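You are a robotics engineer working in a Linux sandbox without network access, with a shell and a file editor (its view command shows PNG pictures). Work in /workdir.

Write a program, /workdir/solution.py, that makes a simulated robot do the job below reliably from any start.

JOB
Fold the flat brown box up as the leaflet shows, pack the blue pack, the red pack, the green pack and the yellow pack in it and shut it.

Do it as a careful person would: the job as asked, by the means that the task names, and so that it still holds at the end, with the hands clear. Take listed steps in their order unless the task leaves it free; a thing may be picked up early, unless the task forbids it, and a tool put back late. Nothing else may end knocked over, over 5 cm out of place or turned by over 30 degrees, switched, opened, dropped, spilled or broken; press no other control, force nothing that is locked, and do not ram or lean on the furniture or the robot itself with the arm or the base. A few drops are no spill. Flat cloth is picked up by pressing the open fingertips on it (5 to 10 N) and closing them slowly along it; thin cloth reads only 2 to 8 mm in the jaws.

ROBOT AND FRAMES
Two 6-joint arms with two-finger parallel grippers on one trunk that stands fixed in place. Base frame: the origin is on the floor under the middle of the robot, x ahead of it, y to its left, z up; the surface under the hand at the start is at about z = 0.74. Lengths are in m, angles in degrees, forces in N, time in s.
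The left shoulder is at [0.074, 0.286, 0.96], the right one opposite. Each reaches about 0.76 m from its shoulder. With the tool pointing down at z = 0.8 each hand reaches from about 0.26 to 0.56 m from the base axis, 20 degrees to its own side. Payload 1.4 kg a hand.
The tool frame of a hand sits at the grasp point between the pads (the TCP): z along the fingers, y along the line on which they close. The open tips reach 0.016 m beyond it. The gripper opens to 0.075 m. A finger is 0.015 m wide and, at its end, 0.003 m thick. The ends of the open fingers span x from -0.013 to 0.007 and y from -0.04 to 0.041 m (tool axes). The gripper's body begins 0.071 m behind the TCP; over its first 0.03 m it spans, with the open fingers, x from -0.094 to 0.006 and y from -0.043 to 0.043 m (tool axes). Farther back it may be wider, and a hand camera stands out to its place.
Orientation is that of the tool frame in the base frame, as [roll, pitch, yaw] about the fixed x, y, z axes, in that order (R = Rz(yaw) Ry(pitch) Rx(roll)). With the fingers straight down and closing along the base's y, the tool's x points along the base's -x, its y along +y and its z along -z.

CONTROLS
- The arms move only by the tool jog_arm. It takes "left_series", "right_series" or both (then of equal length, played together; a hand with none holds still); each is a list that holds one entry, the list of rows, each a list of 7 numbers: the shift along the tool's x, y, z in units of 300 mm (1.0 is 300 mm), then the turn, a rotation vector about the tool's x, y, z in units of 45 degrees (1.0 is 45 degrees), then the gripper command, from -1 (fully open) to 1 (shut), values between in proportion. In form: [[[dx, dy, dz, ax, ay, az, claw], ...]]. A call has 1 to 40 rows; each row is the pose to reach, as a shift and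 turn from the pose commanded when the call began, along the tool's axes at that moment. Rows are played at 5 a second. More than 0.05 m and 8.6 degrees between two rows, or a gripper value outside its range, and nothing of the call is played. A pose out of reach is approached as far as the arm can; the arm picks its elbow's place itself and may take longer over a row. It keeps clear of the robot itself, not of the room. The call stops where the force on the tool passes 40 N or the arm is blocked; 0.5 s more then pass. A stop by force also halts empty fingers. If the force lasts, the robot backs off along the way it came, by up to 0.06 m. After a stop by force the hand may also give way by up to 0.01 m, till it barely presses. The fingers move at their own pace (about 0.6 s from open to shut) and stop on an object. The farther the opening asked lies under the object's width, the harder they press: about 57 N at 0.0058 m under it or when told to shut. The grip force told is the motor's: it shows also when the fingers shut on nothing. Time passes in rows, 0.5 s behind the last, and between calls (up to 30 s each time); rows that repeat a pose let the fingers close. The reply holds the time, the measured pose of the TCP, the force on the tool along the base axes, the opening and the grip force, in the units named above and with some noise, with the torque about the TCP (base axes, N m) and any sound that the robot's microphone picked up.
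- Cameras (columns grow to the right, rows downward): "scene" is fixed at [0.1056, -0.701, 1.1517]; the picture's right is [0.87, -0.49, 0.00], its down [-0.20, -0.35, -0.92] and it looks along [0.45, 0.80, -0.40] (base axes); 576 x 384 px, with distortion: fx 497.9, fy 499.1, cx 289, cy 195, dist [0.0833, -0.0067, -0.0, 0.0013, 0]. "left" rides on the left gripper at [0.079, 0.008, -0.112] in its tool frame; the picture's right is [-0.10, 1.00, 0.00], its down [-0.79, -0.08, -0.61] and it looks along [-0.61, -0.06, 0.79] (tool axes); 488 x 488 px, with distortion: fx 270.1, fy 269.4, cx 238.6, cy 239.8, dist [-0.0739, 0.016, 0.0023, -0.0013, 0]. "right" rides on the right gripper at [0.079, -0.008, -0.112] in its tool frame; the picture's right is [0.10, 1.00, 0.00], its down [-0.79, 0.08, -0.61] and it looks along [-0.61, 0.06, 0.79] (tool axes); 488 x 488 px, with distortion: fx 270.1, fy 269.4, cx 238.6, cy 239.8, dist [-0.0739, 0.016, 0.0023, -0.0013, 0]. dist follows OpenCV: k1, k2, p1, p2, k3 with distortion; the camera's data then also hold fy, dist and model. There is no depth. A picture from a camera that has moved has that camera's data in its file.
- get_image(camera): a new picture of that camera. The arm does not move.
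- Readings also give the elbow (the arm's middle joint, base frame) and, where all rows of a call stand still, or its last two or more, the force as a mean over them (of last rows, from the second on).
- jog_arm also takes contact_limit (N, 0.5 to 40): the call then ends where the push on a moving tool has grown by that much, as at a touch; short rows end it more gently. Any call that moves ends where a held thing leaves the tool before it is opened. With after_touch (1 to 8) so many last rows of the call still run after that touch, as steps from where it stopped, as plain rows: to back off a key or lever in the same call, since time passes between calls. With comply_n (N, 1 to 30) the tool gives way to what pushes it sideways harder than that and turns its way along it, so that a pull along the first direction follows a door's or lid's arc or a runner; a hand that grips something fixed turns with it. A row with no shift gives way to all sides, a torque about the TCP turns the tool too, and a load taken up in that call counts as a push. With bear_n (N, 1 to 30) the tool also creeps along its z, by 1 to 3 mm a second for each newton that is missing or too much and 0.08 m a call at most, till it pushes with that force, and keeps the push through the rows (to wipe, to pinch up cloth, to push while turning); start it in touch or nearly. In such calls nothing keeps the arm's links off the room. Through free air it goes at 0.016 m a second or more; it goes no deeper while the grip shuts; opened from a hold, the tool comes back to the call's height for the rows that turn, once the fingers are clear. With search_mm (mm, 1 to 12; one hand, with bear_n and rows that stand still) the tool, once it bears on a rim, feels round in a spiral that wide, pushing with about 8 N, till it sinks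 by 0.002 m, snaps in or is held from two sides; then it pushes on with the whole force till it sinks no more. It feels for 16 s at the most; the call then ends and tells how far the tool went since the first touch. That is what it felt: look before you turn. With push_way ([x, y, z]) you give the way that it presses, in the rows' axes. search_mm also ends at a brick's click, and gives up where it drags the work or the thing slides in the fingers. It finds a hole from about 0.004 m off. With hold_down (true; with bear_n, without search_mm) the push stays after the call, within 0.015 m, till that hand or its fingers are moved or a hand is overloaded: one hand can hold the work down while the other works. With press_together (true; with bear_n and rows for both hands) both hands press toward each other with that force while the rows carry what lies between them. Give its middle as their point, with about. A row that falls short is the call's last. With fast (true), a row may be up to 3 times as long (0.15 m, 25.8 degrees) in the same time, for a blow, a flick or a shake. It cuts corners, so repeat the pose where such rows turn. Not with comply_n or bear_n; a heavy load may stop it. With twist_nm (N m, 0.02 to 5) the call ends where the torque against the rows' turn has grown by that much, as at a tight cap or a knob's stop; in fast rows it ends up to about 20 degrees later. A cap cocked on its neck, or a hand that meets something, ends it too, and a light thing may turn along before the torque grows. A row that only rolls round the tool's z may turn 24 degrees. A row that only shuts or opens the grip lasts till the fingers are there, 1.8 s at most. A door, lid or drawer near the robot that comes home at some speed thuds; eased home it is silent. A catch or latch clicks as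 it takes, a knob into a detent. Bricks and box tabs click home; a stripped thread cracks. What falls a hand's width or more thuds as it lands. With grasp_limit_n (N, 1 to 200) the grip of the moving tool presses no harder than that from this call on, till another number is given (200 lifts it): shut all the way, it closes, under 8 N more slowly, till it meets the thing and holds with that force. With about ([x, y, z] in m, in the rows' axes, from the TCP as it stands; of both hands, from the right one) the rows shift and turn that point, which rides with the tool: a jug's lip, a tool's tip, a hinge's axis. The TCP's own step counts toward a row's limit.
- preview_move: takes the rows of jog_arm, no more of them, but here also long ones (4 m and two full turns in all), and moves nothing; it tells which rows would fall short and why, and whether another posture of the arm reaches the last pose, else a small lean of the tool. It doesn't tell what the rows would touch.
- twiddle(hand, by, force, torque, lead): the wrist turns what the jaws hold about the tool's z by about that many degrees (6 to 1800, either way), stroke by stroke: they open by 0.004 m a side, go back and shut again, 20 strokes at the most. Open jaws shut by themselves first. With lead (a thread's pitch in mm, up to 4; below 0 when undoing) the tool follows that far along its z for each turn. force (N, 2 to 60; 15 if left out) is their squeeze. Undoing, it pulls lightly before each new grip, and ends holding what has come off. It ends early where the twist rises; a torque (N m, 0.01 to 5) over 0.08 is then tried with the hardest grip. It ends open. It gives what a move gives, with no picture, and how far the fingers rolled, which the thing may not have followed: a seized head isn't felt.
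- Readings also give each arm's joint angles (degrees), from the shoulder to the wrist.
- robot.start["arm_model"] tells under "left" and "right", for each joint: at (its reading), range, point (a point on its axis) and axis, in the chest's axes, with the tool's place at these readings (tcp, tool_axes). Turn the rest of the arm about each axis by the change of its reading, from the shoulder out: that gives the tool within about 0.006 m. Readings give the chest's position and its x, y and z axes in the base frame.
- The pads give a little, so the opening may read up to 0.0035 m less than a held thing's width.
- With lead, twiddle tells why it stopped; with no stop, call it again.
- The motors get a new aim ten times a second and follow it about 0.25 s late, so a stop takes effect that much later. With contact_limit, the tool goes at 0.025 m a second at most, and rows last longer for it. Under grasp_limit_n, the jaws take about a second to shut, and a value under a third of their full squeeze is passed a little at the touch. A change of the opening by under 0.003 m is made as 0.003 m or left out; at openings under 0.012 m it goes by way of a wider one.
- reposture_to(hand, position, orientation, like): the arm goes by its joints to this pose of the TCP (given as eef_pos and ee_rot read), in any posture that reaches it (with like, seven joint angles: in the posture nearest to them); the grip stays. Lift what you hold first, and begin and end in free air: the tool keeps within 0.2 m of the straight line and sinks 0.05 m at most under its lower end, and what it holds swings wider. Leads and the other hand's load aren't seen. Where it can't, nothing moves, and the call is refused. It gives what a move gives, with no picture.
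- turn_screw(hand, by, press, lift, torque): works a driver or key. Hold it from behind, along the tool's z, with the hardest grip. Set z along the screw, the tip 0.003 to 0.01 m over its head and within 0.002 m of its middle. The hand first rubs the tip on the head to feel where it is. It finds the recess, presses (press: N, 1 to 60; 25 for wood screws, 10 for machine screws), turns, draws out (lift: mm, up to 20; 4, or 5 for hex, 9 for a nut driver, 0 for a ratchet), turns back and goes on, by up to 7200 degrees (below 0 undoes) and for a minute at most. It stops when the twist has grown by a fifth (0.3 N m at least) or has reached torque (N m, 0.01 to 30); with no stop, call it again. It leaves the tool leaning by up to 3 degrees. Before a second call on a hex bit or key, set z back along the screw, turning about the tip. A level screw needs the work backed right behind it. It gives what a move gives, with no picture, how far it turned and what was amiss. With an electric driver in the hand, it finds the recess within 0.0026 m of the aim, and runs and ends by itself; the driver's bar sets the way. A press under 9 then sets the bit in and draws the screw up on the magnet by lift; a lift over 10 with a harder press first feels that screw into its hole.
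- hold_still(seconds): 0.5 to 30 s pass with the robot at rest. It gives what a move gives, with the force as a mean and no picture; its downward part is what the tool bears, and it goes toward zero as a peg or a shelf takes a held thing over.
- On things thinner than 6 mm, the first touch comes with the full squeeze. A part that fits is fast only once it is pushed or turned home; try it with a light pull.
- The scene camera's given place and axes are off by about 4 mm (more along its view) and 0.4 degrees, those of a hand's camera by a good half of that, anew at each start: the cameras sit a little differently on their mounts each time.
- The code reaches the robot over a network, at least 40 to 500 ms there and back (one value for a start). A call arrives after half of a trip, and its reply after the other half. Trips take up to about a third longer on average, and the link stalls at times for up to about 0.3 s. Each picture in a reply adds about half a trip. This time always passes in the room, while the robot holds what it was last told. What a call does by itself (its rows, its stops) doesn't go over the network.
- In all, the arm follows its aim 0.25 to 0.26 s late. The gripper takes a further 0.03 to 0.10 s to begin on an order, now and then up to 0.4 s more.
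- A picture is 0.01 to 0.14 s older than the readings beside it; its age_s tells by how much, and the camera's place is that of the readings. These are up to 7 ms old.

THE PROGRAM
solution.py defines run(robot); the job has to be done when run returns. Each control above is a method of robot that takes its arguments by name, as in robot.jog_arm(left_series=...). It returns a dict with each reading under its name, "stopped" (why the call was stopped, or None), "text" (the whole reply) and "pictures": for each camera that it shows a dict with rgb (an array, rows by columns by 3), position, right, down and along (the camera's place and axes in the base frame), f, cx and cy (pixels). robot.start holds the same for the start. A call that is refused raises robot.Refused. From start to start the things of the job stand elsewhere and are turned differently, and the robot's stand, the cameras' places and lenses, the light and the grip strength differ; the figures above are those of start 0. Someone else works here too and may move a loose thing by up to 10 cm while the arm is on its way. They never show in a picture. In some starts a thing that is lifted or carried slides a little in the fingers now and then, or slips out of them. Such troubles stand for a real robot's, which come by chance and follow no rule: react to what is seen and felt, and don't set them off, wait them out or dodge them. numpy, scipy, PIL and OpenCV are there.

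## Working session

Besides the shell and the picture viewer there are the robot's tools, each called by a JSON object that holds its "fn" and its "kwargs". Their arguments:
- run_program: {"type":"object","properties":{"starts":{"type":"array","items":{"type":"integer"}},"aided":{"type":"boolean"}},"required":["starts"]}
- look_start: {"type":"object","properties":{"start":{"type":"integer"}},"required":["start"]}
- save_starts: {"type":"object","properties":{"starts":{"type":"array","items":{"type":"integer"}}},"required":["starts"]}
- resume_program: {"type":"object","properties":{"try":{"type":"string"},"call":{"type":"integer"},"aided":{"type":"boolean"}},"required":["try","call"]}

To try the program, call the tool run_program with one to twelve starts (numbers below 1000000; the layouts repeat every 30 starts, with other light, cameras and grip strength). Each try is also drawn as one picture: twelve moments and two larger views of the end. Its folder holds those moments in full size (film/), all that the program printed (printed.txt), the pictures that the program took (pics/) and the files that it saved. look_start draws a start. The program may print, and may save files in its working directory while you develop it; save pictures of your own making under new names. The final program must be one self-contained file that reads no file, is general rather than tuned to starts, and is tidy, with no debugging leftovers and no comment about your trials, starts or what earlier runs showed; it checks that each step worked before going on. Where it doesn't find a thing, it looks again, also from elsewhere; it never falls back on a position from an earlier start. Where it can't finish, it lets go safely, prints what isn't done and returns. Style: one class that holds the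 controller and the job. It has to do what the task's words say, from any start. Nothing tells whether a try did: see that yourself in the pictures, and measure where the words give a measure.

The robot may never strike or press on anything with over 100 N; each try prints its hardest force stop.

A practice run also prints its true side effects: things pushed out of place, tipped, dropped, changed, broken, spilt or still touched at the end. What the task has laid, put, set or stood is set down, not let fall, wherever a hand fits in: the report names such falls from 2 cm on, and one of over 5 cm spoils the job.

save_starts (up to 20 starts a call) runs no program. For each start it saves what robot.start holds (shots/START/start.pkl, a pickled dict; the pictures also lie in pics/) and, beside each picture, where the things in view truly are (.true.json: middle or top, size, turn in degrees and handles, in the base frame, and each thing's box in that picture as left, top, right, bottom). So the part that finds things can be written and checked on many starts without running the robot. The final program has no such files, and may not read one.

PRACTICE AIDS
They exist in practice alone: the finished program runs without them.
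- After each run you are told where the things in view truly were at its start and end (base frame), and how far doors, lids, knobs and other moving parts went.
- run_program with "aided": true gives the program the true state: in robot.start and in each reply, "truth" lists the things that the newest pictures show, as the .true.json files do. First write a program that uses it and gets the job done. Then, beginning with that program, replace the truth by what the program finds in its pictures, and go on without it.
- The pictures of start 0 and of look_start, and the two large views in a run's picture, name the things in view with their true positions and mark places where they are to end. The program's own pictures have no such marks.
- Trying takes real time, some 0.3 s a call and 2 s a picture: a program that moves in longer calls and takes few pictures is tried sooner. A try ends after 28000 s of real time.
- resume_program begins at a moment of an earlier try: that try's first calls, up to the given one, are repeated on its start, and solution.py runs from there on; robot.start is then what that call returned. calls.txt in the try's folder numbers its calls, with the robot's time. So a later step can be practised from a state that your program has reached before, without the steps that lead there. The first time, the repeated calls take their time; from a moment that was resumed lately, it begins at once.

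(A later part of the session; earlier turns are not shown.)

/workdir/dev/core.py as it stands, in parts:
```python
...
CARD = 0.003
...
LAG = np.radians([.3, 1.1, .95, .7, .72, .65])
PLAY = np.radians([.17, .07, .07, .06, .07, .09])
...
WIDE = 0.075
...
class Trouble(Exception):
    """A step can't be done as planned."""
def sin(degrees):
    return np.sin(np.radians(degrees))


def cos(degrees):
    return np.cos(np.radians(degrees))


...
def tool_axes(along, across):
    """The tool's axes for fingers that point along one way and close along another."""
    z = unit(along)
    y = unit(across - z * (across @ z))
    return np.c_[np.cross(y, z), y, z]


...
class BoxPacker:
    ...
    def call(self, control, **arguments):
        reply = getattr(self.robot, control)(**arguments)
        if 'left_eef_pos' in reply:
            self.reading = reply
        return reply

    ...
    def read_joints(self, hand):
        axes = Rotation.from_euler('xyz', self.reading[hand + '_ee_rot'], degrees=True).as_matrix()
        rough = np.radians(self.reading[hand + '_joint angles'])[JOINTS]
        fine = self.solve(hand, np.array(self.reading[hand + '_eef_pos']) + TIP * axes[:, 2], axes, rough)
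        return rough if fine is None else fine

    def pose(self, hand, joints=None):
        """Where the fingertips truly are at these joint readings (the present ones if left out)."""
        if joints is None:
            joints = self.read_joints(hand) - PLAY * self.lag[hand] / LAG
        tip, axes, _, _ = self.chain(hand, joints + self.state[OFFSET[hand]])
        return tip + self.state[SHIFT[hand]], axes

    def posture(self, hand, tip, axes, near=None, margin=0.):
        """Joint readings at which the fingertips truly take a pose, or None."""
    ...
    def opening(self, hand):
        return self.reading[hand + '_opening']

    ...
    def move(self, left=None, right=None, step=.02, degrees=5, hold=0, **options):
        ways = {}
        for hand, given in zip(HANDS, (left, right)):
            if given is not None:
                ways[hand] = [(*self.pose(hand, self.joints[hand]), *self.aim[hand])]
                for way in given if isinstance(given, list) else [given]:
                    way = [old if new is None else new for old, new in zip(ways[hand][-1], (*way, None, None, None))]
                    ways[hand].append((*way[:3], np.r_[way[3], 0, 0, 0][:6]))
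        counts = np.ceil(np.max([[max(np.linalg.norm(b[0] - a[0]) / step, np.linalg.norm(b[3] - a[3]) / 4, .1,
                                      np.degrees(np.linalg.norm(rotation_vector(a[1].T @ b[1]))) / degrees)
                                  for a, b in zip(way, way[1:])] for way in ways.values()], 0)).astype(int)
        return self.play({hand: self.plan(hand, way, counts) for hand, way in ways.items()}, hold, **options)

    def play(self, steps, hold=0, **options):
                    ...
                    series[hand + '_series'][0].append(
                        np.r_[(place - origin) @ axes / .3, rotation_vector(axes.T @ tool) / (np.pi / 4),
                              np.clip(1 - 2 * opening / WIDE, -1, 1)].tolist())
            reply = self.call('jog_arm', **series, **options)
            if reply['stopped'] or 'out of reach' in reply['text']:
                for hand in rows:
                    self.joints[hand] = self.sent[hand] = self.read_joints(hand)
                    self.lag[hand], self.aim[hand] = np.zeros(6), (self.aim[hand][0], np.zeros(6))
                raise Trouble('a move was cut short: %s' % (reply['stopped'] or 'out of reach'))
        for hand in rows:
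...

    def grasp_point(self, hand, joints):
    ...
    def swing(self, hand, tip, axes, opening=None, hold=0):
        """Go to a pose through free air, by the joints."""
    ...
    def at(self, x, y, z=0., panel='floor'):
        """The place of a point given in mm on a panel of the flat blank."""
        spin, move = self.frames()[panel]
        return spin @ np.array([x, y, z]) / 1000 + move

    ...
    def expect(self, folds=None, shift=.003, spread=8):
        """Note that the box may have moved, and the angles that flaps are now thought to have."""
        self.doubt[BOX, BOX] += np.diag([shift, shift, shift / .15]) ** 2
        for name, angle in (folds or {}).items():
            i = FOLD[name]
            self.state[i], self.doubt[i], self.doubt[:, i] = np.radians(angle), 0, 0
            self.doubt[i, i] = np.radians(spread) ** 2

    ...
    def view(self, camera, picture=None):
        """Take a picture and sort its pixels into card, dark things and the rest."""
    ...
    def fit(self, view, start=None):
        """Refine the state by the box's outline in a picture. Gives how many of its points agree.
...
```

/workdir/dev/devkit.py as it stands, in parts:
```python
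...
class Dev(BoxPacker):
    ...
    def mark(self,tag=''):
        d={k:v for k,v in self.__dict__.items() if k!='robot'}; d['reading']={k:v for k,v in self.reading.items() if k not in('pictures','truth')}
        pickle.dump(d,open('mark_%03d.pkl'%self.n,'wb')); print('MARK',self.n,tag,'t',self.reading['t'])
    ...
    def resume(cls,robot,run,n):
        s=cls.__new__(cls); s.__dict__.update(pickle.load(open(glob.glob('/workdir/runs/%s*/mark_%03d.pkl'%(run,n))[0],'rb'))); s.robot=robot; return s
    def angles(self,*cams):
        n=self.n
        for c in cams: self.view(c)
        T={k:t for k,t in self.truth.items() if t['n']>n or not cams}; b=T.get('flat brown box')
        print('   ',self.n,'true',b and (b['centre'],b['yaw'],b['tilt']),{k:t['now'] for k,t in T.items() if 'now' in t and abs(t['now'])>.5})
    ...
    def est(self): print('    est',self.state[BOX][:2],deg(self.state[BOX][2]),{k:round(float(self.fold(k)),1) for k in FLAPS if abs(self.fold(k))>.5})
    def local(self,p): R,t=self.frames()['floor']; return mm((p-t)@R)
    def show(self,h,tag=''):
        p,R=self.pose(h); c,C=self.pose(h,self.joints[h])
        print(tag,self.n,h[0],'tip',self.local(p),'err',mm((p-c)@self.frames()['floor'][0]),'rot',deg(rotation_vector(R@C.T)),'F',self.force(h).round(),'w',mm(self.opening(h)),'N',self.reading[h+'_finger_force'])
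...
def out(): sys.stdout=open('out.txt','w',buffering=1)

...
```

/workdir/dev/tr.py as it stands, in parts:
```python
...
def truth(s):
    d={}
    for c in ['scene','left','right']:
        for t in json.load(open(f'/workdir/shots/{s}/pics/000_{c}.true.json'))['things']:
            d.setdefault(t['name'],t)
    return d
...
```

```bash
/workdir/o | cut -c1-130
```

```text
above 20 l tip [-101.1  -60.2    7.7] err [-1.1 -0.2 -0.3] rot [ 0.2 -0.2 -0.1] F [0. 1. 0.] w 0.0 N 39.5
(0, 0, -3) 21 l tip [-101.4  -60.1    5.5] err [-1.4 -0.1  2.5] rot [ 0.1 -0.1 -0.2] F [-0. -0.  7.] w 0.0 N 38.7
(0, 0, -10) 23 l tip [-101.9  -60.1    4.6] err [-1.9 -0.1  1.6] rot [ 0.   0.  -0.2] F [-1.  0. 14.] w 0.0 N 39.4
(0, 0, -20) 25 l tip [-102.3  -59.9    3.5] err [-2.3  0.1  0.5] rot [ 0.   0.1 -0.2] F [-1. -1. 23.] w 0.0 N 38.7
(0, 0, -28) 27 l tip [-104.6  -57.8   -0.1] err [-4.6  2.2 -3.1] rot [ 0.5  0.6 -0.2] F [-1. -1. 30.] w 0.0 N 38.4
(6, 0, -28) 29 l tip [-100.1  -59.     3.1] err [-0.1  1.   0.1] rot [ 0.4 -0.2 -0. ] F [-6. -1. 31.] w 0.0 N 39.3
(-6, 0, -28) 31 l tip [-108.5  -57.2   -0.7] err [-8.5  2.8 -3.7] rot [ 1.   1.1 -0.5] F [ 4. -1. 31.] w 0.0 N 39.1
(0, 6, -28) 33 l tip [-105.4  -53.3   -1.3] err [-5.4  6.7 -4.3] rot [ 1.5  0.7 -0.3] F [-0. -6. 29.] w 0.0 N 38.8
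(0, -6, -28) 35 l tip [-104.4  -62.3    1.7] err [-4.4 -2.3 -1.3] rot [ 0.   0.2 -0.4] F [-1.  4. 33.] w 0.0 N 39.1
(0, 0, -28) 37 l tip [-106.9  -57.3   -0.8] err [-6.9  2.7 -3.8] rot [ 0.9  0.7 -0.5] F [-1. -0. 32.] w 0.0 N 38.6
(0, 0, -10) 39 l tip [-102.   -60.1    4.4] err [-2.  -0.1  1.4] rot [ 0.3 -0.1 -0.3] F [-1. -1. 17.] w 0.0 N 39.1
above 43 l tip [ 96.1 206.2   6.9] err [-3.9  6.2 -1.1] rot [1.2 0.3 0.1] F [0. 0. 0.] w 0.0 N 39.3
(0, 0, -3) 44 l tip [ 96.6 206.3   2.7] err [-3.4  6.3 -0.3] rot [1.  0.3 0.2] F [-1.  0.  4.] w 0.0 N 38.7
(0, 0, -10) 46 l tip [ 96.1 205.5   1.4] err [-3.9  5.5 -1.6] rot [0.9 0.4 0.1] F [-1. -0. 12.] w 0.0 N 38.6
(0, 0, -20) 48 l tip [ 94.9 205.3  -0.2] err [-5.1  5.3 -3.2] rot [0.8 0.8 0.1] F [-2.  0. 22.] w 0.0 N 39.0
(0, 0, -28) 50 l tip [ 90.  205.3  -5.9] err [-10.    5.3  -8.9] rot [0.9 1.8 0.1] F [-0.  0. 29.] w 0.0 N 39.2
(6, 0, -28) 52 l tip [ 96.  205.3  -1.4] err [-3.9  5.3 -4.4] rot [0.7 0.7 0.1] F [-7. -0. 30.] w 0.0 N 39.1
(-6, 0, -28) 54 l tip [ 86.3 205.3  -6.6] err [-13.7   5.3  -9.6] rot [1.  2.7 0.1] F [ 4. -0. 29.] w 0.0 N 39.2
(0, 6, -28) 56 l tip [ 90.  208.3  -6. ] err [-10.    8.3  -9. ] rot [1.3 2.1 0.3] F [-1. -6. 28.] w 0.0 N 39.3
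(0, -6, -28) 58 l tip [ 91.1 201.4  -4.7] err [-8.9  1.4 -7.7] rot [ 0.6  2.  -0.3] F [-1.  5. 30.] w 0.0 N 38.9
(0, 0, -28) 60 l tip [ 91.3 205.1  -4.1] err [-8.7  5.1 -7.1] rot [ 0.9  1.7 -0. ] F [ 0. -0. 30.] w 0.0 N 39.2
(0, 0, -10) 62 l tip [ 96.1 204.7   1. ] err [-3.9  4.7 -2. ] rot [0.9 0.8 0.1] F [-1. -1. 16.] w 0.0 N 39.3
above 66 l tip [-93.3 223.9   7.3] err [-3.3  3.9 -0.7] rot [1.2 0.3 0.2] F [0. 0. 1.] w 0.0 N 39.1
(0, 0, -3) 67 l tip [-93.8 224.2   4. ] err [-3.8  4.2  1. ] rot [1.2 0.4 0.3] F [0. 1. 6.] w 0.0 N 39.2
(0, 0, -10) 69 l tip [-93.8 223.8   3.6] err [-3.8  3.8  0.6] rot [1.2 0.4 0.2] F [ 0.  1. 14.] w 0.0 N 39.2
(0, 0, -20) 71 l tip [-93.8 224.2   3. ] err [-3.8  4.2  0. ] rot [1.2 0.5 0.3] F [-1.  0. 26.] w 0.0 N 39.0
(0, 0, -28) 73 l tip [-96.5 223.9   1.4] err [-6.5  3.9 -1.6] rot [1.1 1.1 0.3] F [ 0.  0. 31.] w 0.0 N 39.3
(6, 0, -28) 75 l tip [-92.  224.4   2.7] err [-2.   4.4 -0.3] rot [1.1 0.1 0.4] F [-5. -0. 33.] w 0.0 N 38.5
(-6, 0, -28) 77 l tip [-101.4  224.7    0.1] err [-11.4   4.7  -2.9] rot [1.3 1.9 0.3] F [ 6. -0. 33.] w 0.0 N 38.9
(0, 6, -28) 79 l tip [-95.8 226.6   1.2] err [-5.8  6.6 -1.8] rot [1.7 0.9 0.3] F [ 0. -5. 31.] w 0.0 N 39.1
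(0, -6, -28) 81 l tip [-97.5 221.3   0.6] err [-7.5  1.3 -2.4] rot [0.7 1.3 0.1] F [-0.  4. 34.] w 0.0 N 38.9
(0, 0, -28) 83 l tip [-96.3 223.9   1.3] err [-6.3  3.9 -1.7] rot [1.2 1.  0.4] F [ 0.  0. 31.] w 0.0 N 38.5
(0, 0, -10) 85 l tip [-93.8 224.1   3.5] err [-3.8  4.1  0.5] rot [1.1 0.6 0.4] F [ 1. -0. 20.] w 0.0 N 39.3
above 89 l tip [ 63.2 -99.7   6.7] err [-6.8  0.3 -1.3] rot [ 0.2  0.5 -0.5] F [-3.  2.  2.] w 0.0 N 39.0
(0, 0, -3) 90 l tip [ 63.4 -99.    5.8] err [-6.6  1.   2.8] rot [ 0.3  0.8 -0.4] F [-1.  2.  6.] w 0.0 N 39.1
(0, 0, -10) 92 l tip [ 62.6 -98.3   4.4] err [-7.4  1.7  1.4] rot [ 0.5  0.8 -0.5] F [-2.  1. 13.] w 0.0 N 38.5
(0, 0, -20) 94 l tip [ 60.1 -96.    1. ] err [-9.9  4.  -2. ] rot [ 0.9  1.3 -0.6] F [-1.  1. 23.] w 0.0 N 39.4
(0, 0, -28) 96 l tip [ 55.8 -93.4  -5.8] err [-14.2   6.6  -8.8] rot [ 1.7  2.3 -0.6] F [-1.  1. 30.] w 0.0 N 38.9
(6, 0, -28) 98 l tip [ 60.5 -93.   -4.7] err [-9.5  7.  -7.7] rot [ 1.7  1.8 -0.3] F [-6.  1. 30.] w 0.0 N 39.1
(-6, 0, -28) 100 l tip [ 52.2 -95.5  -6.2] err [-17.8   4.5  -9.2] rot [ 2.  3. -1.] F [ 4.  0. 32.] w 0.0 N 39.2
(0, 6, -28) 102 l tip [ 56.7 -89.6  -6.5] err [-13.3  10.4  -9.5] rot [ 2.5  2.6 -0.4] F [-0. -5. 30.] w 0.0 N 39.3
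(0, -6, -28) 104 l tip [ 55.4 -98.5  -5.2] err [-14.6   1.5  -8.2] rot [ 1.2  2.3 -0.9] F [-1.  6. 31.] w 0.0 N 39.4
(0, 0, -28) 106 l tip [ 55.7 -94.1  -5.7] err [-14.3   5.9  -8.7] rot [ 1.9  2.5 -0.7] F [-1.  1. 31.] w 0.0 N 38.6
(0, 0, -10) 108 l tip [ 62.6 -98.6   4. ] err [-7.4  1.4  1. ] rot [ 0.8  1.3 -0.6] F [-2.  1. 17.] w 0.0 N 39.1
above 112 l tip [ 56.5 232.1   8. ] err [-3.5  2.1 -0. ] rot [0.2 0.1 0.2] F [ 0. -0.  1.] w 0.0 N 38.5
(0, 0, -3) 113 l tip [ 56.2 232.    5.9] err [-3.8  2.   2.9] rot [0.2 0.2 0.3] F [-1. -1.  6.] w 0.0 N 39.2
(0, 0, -10) 115 l tip [ 55.8 231.1   4.3] err [-4.2  1.1  1.3] rot [-0.1  0.2  0.2] F [-1. -2. 13.] w 0.0 N 38.9
(0, 0, -20) 117 l tip [ 55.  230.8   2.8] err [-5.   0.8 -0.2] rot [-0.2  0.4  0.3] F [-1. -1. 23.] w 0.0 N 39.4
(0, 0, -28) 119 l tip [ 50.4 231.3  -2.2] err [-9.6  1.3 -5.2] rot [-0.2  1.4  0.3] F [-1. -1. 30.] w 0.0 N 39.2
(6, 0, -28) 121 l tip [ 55.9 230.    1.2] err [-4.1 -0.  -1.8] rot [-0.4  0.6  0.2] F [-8. -1. 32.] w 0.0 N 38.9
(-6, 0, -28) 123 l tip [ 47.2 231.8  -3. ] err [-12.7   1.8  -6. ] rot [-0.   2.4  0.4] F [ 4. -1. 32.] w 0.0 N 39.2
(0, 6, -28) 125 l tip [ 49.8 233.1  -2.7] err [-10.2   3.1  -5.7] rot [0.2 1.9 0.4] F [-1. -6. 30.] w 0.0 N 38.4
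(0, -6, -28) 127 l tip [ 51.6 227.4  -1. ] err [-8.4 -2.6 -4. ] rot [-0.4  1.5 -0.1] F [-1.  3. 32.] w 0.0 N 38.9
(0, 0, -28) 129 l tip [ 51.2 230.8  -1. ] err [-8.8  0.8 -4. ] rot [-0.2  1.4  0.3] F [-0. -1. 31.] w 0.0 N 38.9
(0, 0, -10) 131 l tip [ 55.6 231.6   4.5] err [-4.4  1.6  1.5] rot [0.3 0.5 0.1] F [-1. -3. 16.] w 0.0 N 38.7
```

```bash
cd /workdir; python3 - <<'E'
s=open('dev/core.py').read()
s=s.replace("""                ways[hand] = [(*self.pose(hand, self.joints[hand]), *self.aim[hand])]
                for way in given if isinstance(given, list) else [given]:
                    way = [old if new is None else new for old, new in zip(ways[hand][-1], (*way, None, None, None))]
                    ways[hand].append((*way[:3], np.r_[way[3], 0, 0, 0][:6]))
""","""                ways[hand] = [(*self.pose(hand, self.joints[hand]), *self.aim[hand])]
                for way in given if isinstance(given, list) else [given]:
                    way = [old if new is None else new for old, new in zip(ways[hand][-1], (*way, None, None, None))]
                    ways[hand].append((*way[:3], np.r_[way[3], 0, 0, 0][:6]))
""")
s=s.replace("""                raise Trouble('a move was cut short: %s' % (reply['stopped'] or 'out of reach'))
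""","""                raise Trouble('a move was cut short: %s' % (reply['stopped'] or 'out of reach'))
        for hand in rows:
            if not self.aim[hand][1].any():
                read = self.read_joints(hand)
                self.lag[hand] = np.clip(self.sent[hand] - read, -LAG, LAG)
                self.joints[hand] = read - PLAY * self.lag[hand] / LAG
""")
open('dev/core.py','w').write(s)
s=open('solution.py').read()
E
cat > solution.py <<'E'
import sys; sys.path.insert(0,'/workdir/dev')
from devkit import *
def run(robot):
    out(); b=Dev.resume(robot,'028',18)
    h='left'; name='right lid wing'; L=.0368; u=b.way(X); k=-1; O=b.at(92,200)
    def W(a,t,w,lift,opening,press,at=1,pull=0):
        c=cos(t)*u+sin(t)*Z; inner=O-a*u+Z*(CARD+lift); F=-press*Z-pull*u
        return (inner+c*w/2,tool_axes(sin(t)*u-cos(t)*Z,k*c),opening,np.r_[F,np.cross(-c*w/2*at,F)])
    if b.posture(h,*W(.02,0,.07,0,0,0)[:2],margin=.2) is None: k=1
    b.swing(h,*W(.02,10,.075,.05,0,0)[:2],WIDE)
    def down(a):
        b.move(left=[W(a,-3,WIDE,z,WIDE,0) for z in (.012,.008)]); b.show(h,'near'); print('   want',b.local(W(a,-3,WIDE,.008,0,0)[0]))
        return [W(a,-3,WIDE,z,WIDE,0) for z in (.006,.004,.002,0)]+[W(a,-3,WIDE,0,WIDE,27,0)]
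    def see():
        b.expect({name:b.truth[name]['now']+5},spread=10); print('fit',b.fit(b.view(h)),b.fit(b.view('scene'))); b.angles(); b.est()
    for i in range(4):
        a=.03; w=lambda t: .066-t*.0002
        b.move(left=down(a)+[W(a,-3,w(0),0,.05,27,.3,3)],hold=4,grasp_limit_n=13); b.show(h,'bite')
        b.move(left=[W(a,t,w(t),0,0,27,1,7) for t in (0,4,8,12,16,20,22)],hold=8)
        b.show(h,'top'); b.angles(h); top=b.truth[name]['now']; W0=b.opening(h)
        b.move(left=[W(a,16,W0,0,W0+.01,24),W(a,8,.065,0,WIDE,20),W(a,0,WIDE,0,WIDE,10),W(a,0,WIDE,0,WIDE,0),W(a,0,WIDE,.045,WIDE,0)],hold=1); b.view(h); see(); b.mark('pinch %d'%i); O=b.at(92,200); u=b.way(X)
        if top>100: break
    a=.045
    b.move(left=[W(a,0,WIDE,.045,WIDE,0)])
    b.move(left=down(a)+[W(a,28,WIDE,0,WIDE,27,1,5)]); b.angles(h)
    b.move(left=[W(a,28,w,0,w,27,1,7) for w in np.linspace(.07,.018,9)],hold=2,grasp_limit_n=22); b.show(h,'closed'); b.angles(h)
    for t in (20,12,5):
        b.move(left=[W(a,t,.018,0,.018,27,.3,6)],hold=2); b.show(h,'flat'); b.angles(h)
    b.mark('flat')
    b.call('hold_still',seconds=5); b.angles(h)
    b.move(left=[W(a,20,.022,0,.022,25)]+[W(a,20,w,0,w,20) for w in (.035,.05,.065)]+[W(a,0,WIDE,0,WIDE,10),W(a,0,WIDE,0,WIDE,0),W(a,0,WIDE,.05,WIDE,0)],hold=1); b.view(h); see(); b.mark('done')
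E
```

```text
(no output)
```

{"fn": "resume_program", "kwargs": {"try": "028_start14", "call": 18, "aided": true}}

```text
start 14: the program ran to its end; ended at 109 s after 51 calls; force stops 0; side effects: none; picture: runs/033_start14/film.png
truly, at the start (base frame, m): flat brown box middle [0.405, 0.094, 0.741], turned -2.0 degrees; blue pack middle [0.277, -0.298, 0.755], turned -61.0 degrees; flat brown box inside top [0.405, 0.095, 0.743], turned -2.0 degrees; red pack middle [0.456, -0.223, 0.754], turned 81.0 degrees; green pack middle [0.317, -0.181, 0.75], turned 179.0 degrees; yellow pack middle [0.385, -0.183, 0.749], turned 22.0 degrees; flat brown box left side middle [0.285, 0.097, 0.741], turned to 0.0 degrees (shut 90.0, open 0.0); flat brown box left front ear middle [0.282, -0.002, 0.741], turned to -0.0 degrees (shut 90.0, open 0.0); flat brown box left back ear middle [0.289, 0.194, 0.741], turned to 0.0 degrees (shut 90.0, open 0.0); flat brown box front wall middle [0.402, -0.003, 0.741], turned to -0.0 degrees (shut 90.0, open 0.0); flat brown box wall top middle [0.401, -0.029, 0.741], turned to -0.0 degrees (shut 90.0, open 0.0); flat brown box inner wall middle [0.4, -0.054, 0.741], turned to 0.0 degrees (shut 90.0, open 0.0); flat brown box back wall middle [0.408, 0.19, 0.741], turned to -0.0 degrees (shut 90.0, open 0.0); flat brown box left lid wing middle [0.302, 0.288, 0.741], turned to 0.0 degrees (shut 90.0, open 0.0); flat brown box right side middle [0.524, 0.09, 0.741], turned to 0.0 degrees (shut 90.0, open 0.0); flat brown box right front ear middle [0.52, -0.009, 0.741], turned to -0.0 degrees (shut 90.0, open 0.0)
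truly, at the end (base frame, m): flat brown box middle [0.377, 0.092, 0.742], turned 0.0 degrees; blue pack middle [0.277, -0.298, 0.755], turned -61.0 degrees; flat brown box inside top [0.377, 0.094, 0.743], turned 0.0 degrees; red pack middle [0.456, -0.223, 0.754], turned 81.0 degrees; green pack middle [0.317, -0.181, 0.75], turned 179.0 degrees; yellow pack middle [0.385, -0.183, 0.749], turned 22.0 degrees; flat brown box right lid wing middle [0.485, 0.284, 0.745], turned to 12.2 degrees (shut 90.0, open 0.0); flat brown box lid middle [0.377, 0.281, 0.741], turned to 0.0 degrees (shut 90.0, open 0.0); flat brown box right back ear middle [0.496, 0.189, 0.742], turned to 0.0 degrees (shut 90.0, open 0.0); flat brown box lid flap middle [0.377, 0.368, 0.742], turned to 0.1 degrees (shut 90.0, open 0.0); flat brown box back wall middle [0.377, 0.189, 0.742], turned to -0.1 degrees (shut 90.0, open 0.0); flat brown box left lid wing middle [0.268, 0.284, 0.742], turned to 0.1 degrees (shut 90.0, open 0.0); flat brown box right side middle [0.496, 0.092, 0.742], turned to 0.0 degrees (shut 90.0, open 0.0); flat brown box left back ear middle [0.258, 0.189, 0.742], turned to 0.0 degrees (shut 90.0, open 0.0); flat brown box left side middle [0.258, 0.093, 0.742], turned to 0.0 degrees (shut 90.0, open 0.0); flat brown box right front ear middle [0.496, -0.007, 0.742], turned to 0.0 degrees (shut 90.0, open 0.0)
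truly, parts that move: flat brown box left side turns from 90 (shut) to 0 (open) degrees: 0 at the start, 0 to 0 on the way, 0 at the end; flat brown box left front ear turns from 90 (shut) to 0 (open) degrees: -0 at the start, -0 to -0 on the way, -0 at the end; flat brown box left back ear turns from 90 (shut) to 0 (open) degrees: 0 at the start, 0 to 0 on the way, 0 at the end; flat brown box front wall turns from 90 (shut) to 0 (open) degrees: -0 at the start, -0 to -0 on the way, 0 at the end; flat brown box wall top turns from 90 (shut) to 0 (open) degrees: -0 at the start, -0 to -0 on the way, -0 at the end; flat brown box inner wall turns from 90 (shut) to 0 (open) degrees: 0 at the start, 0 to 0 on the way, 0 at the end; flat brown box back wall turns from 90 (shut) to 0 (open) degrees: -0 at the start, -0.1 to -0 on the way, -0.1 at the end; flat brown box left lid wing turns from 90 (shut) to 0 (open) degrees: 0 at the start, 0 to 0.1 on the way, 0.1 at the end
```

```bash
/workdir/o | cut -c1-170
```

```text
near 20 l tip [ 98.3 202.    6. ] err [0. 0. 0.] rot [0. 0. 0.] F [-2.  1. -0.] w 75.0 N 0.1
   want [ 99.4 200.    9. ]
bite 21 l tip [ 93.1 203.   -4.6] err [-1.8  3.  -5.9] rot [0.8 0.2 0.2] F [ 6.  0. 24.] w 65.9 N 14.0
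top 22 l tip [ 49.2 201.2  -4.8] err [-41.4   1.2 -19.3] rot [ 1.1  8.5 -0.6] F [ 6.  1. 25.] w 10.4 N 0.0
    23 true ([0.398, 0.093, 0.742], -1.0, 0) {}
fit 0.9333333333333333 0.9929328621908127
    27 true ([0.397, 0.093, 0.742], -1.0, 0) {}
    est [0.3999 0.0911] -1.3 {'right lid wing': -0.9}
MARK 27 pinch 0 t 45.3
near 28 l tip [ 98.6 200.5   9.2] err [0. 0. 0.] rot [0. 0. 0.] F [-2.  0.  0.] w 74.7 N 0.0
   want [ 99.4 200.    9. ]
bite 29 l tip [ 91.2 202.5  -4.8] err [-3.7  2.5 -6. ] rot [0.7 0.5 0.2] F [ 6.  1. 25.] w 62.3 N 13.6
top 30 l tip [ 49.3 201.   -3.8] err [-41.2   1.  -18.3] rot [ 0.9  8.2 -0.6] F [ 6.  0. 24.] w 10.4 N 0.1
    31 true ([0.391, 0.093, 0.742], -1.0, 0) {'right lid wing': 4.0}
fit 0.9010989010989011 1.0
    35 true ([0.39, 0.093, 0.742], -1.0, 0) {'right lid wing': 4.0}
    est [0.3933 0.0911] -1.1 {'right lid wing': 3.0}
MARK 35 pinch 1 t 58.2
near 36 l tip [ 94.7 200.4   9.2] err [0. 0. 0.] rot [0. 0. 0.] F [-0. -0.  0.] w 74.9 N 0.1
   want [ 99.4 200.    9. ]
bite 37 l tip [ 91.6 201.5  -4.4] err [-3.4  1.5 -5.7] rot [0.7 0.3 0. ] F [ 5.  0. 24.] w 61.0 N 14.8
top 38 l tip [ 69.7 202.3   3.7] err [-20.8   2.3 -10.8] rot [0.7 4.8 0.6] F [ 8. -0. 24.] w 56.8 N 10.5
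    39 true ([0.382, 0.093, 0.742], -1.0, 0) {'right lid wing': 38.9}
fit 0.9318181818181818 0.9862068965517241
    43 true ([0.382, 0.093, 0.742], -1.0, 0) {'right lid wing': 16.1}
    est [0.3846 0.0911] -0.7 {'right lid wing': 14.5}
MARK 43 pinch 2 t 71.5
near 44 l tip [ 96.2 200.1   8.4] err [0. 0. 0.] rot [0. 0. 0.] F [ 0. -1.  1.] w 75.0 N 0.1
   want [ 99.4 200.    9. ]
bite 45 l tip [ 91.2 202.   -4. ] err [-3.8  2.  -5.2] rot [ 0.7  0.8 -0.2] F [ 4.  0. 24.] w 60.2 N 12.0
top 46 l tip [ 71.8 202.2   4. ] err [-18.7   2.2 -10.5] rot [1.  3.8 0.5] F [ 7.  0. 23.] w 52.2 N 8.9
    47 true ([0.378, 0.093, 0.742], 0.0, 0) {'right lid wing': 57.4}
fit 0.9431818181818182 0.9931740614334471
    51 true ([0.378, 0.093, 0.742], 0.0, 0) {'right lid wing': 27.6}
    est [0.38   0.0911] -0.4 {'right lid wing': 25.9}
MARK 51 pinch 3 t 84.5
near 53 l tip [ 84.7 199.5  10. ] err [0. 0. 0.] rot [0. 0. 0.] F [-0. -1.  2.] w 75.0 N 0.1
   want [ 84.4 200.    9. ]
    55 true ([0.377, 0.092, 0.742], 0.0, 0) {'right lid wing': 28.1}
closed 56 l tip [ 39.  202.6   0.6] err [-15.9   2.6  -6.7] rot [ 1.   3.6 -0. ] F [ 6.  1. 28.] w 18.1 N 0.2
    57 true ([0.377, 0.093, 0.742], 0.0, 0) {'right lid wing': 28.1}
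flat 58 l tip [ 40.6 202.4  -1.1] err [-14.9   2.4  -7.2] rot [ 0.   3.5 -0.2] F [ 2.  2. 31.] w 18.4 N 0.0
    59 true ([0.377, 0.093, 0.742], 0.0, 0) {'right lid wing': 28.1}
flat 60 l tip [ 42.1 202.1  -2.6] err [-13.7   2.1  -7.5] rot [-0.4  3.1 -0.2] F [ 4.  2. 28.] w 18.6 N 0.0
    61 true ([0.377, 0.093, 0.742], 0.0, 0) {'right lid wing': 28.1}
flat 62 l tip [ 43.7 202.3  -3.8] err [-12.3   2.3  -7.6] rot [-0.4  2.9 -0. ] F [ 5.  1. 27.] w 19.0 N 0.1
    63 true ([0.377, 0.092, 0.742], 0.0, 0) {'right lid wing': 28.1}
MARK 63 flat t 98.7
    65 true ([0.377, 0.092, 0.742], 0.0, 0) {'right lid wing': 28.1}
fit 0.9354838709677419 0.9826388888888888
    69 true ([0.377, 0.092, 0.742], 0.0, 0) {'right lid wing': 12.2}
    est [0.3783 0.0905] -0.0 {'right lid wing': 10.8}
MARK 69 done t 109.1
```

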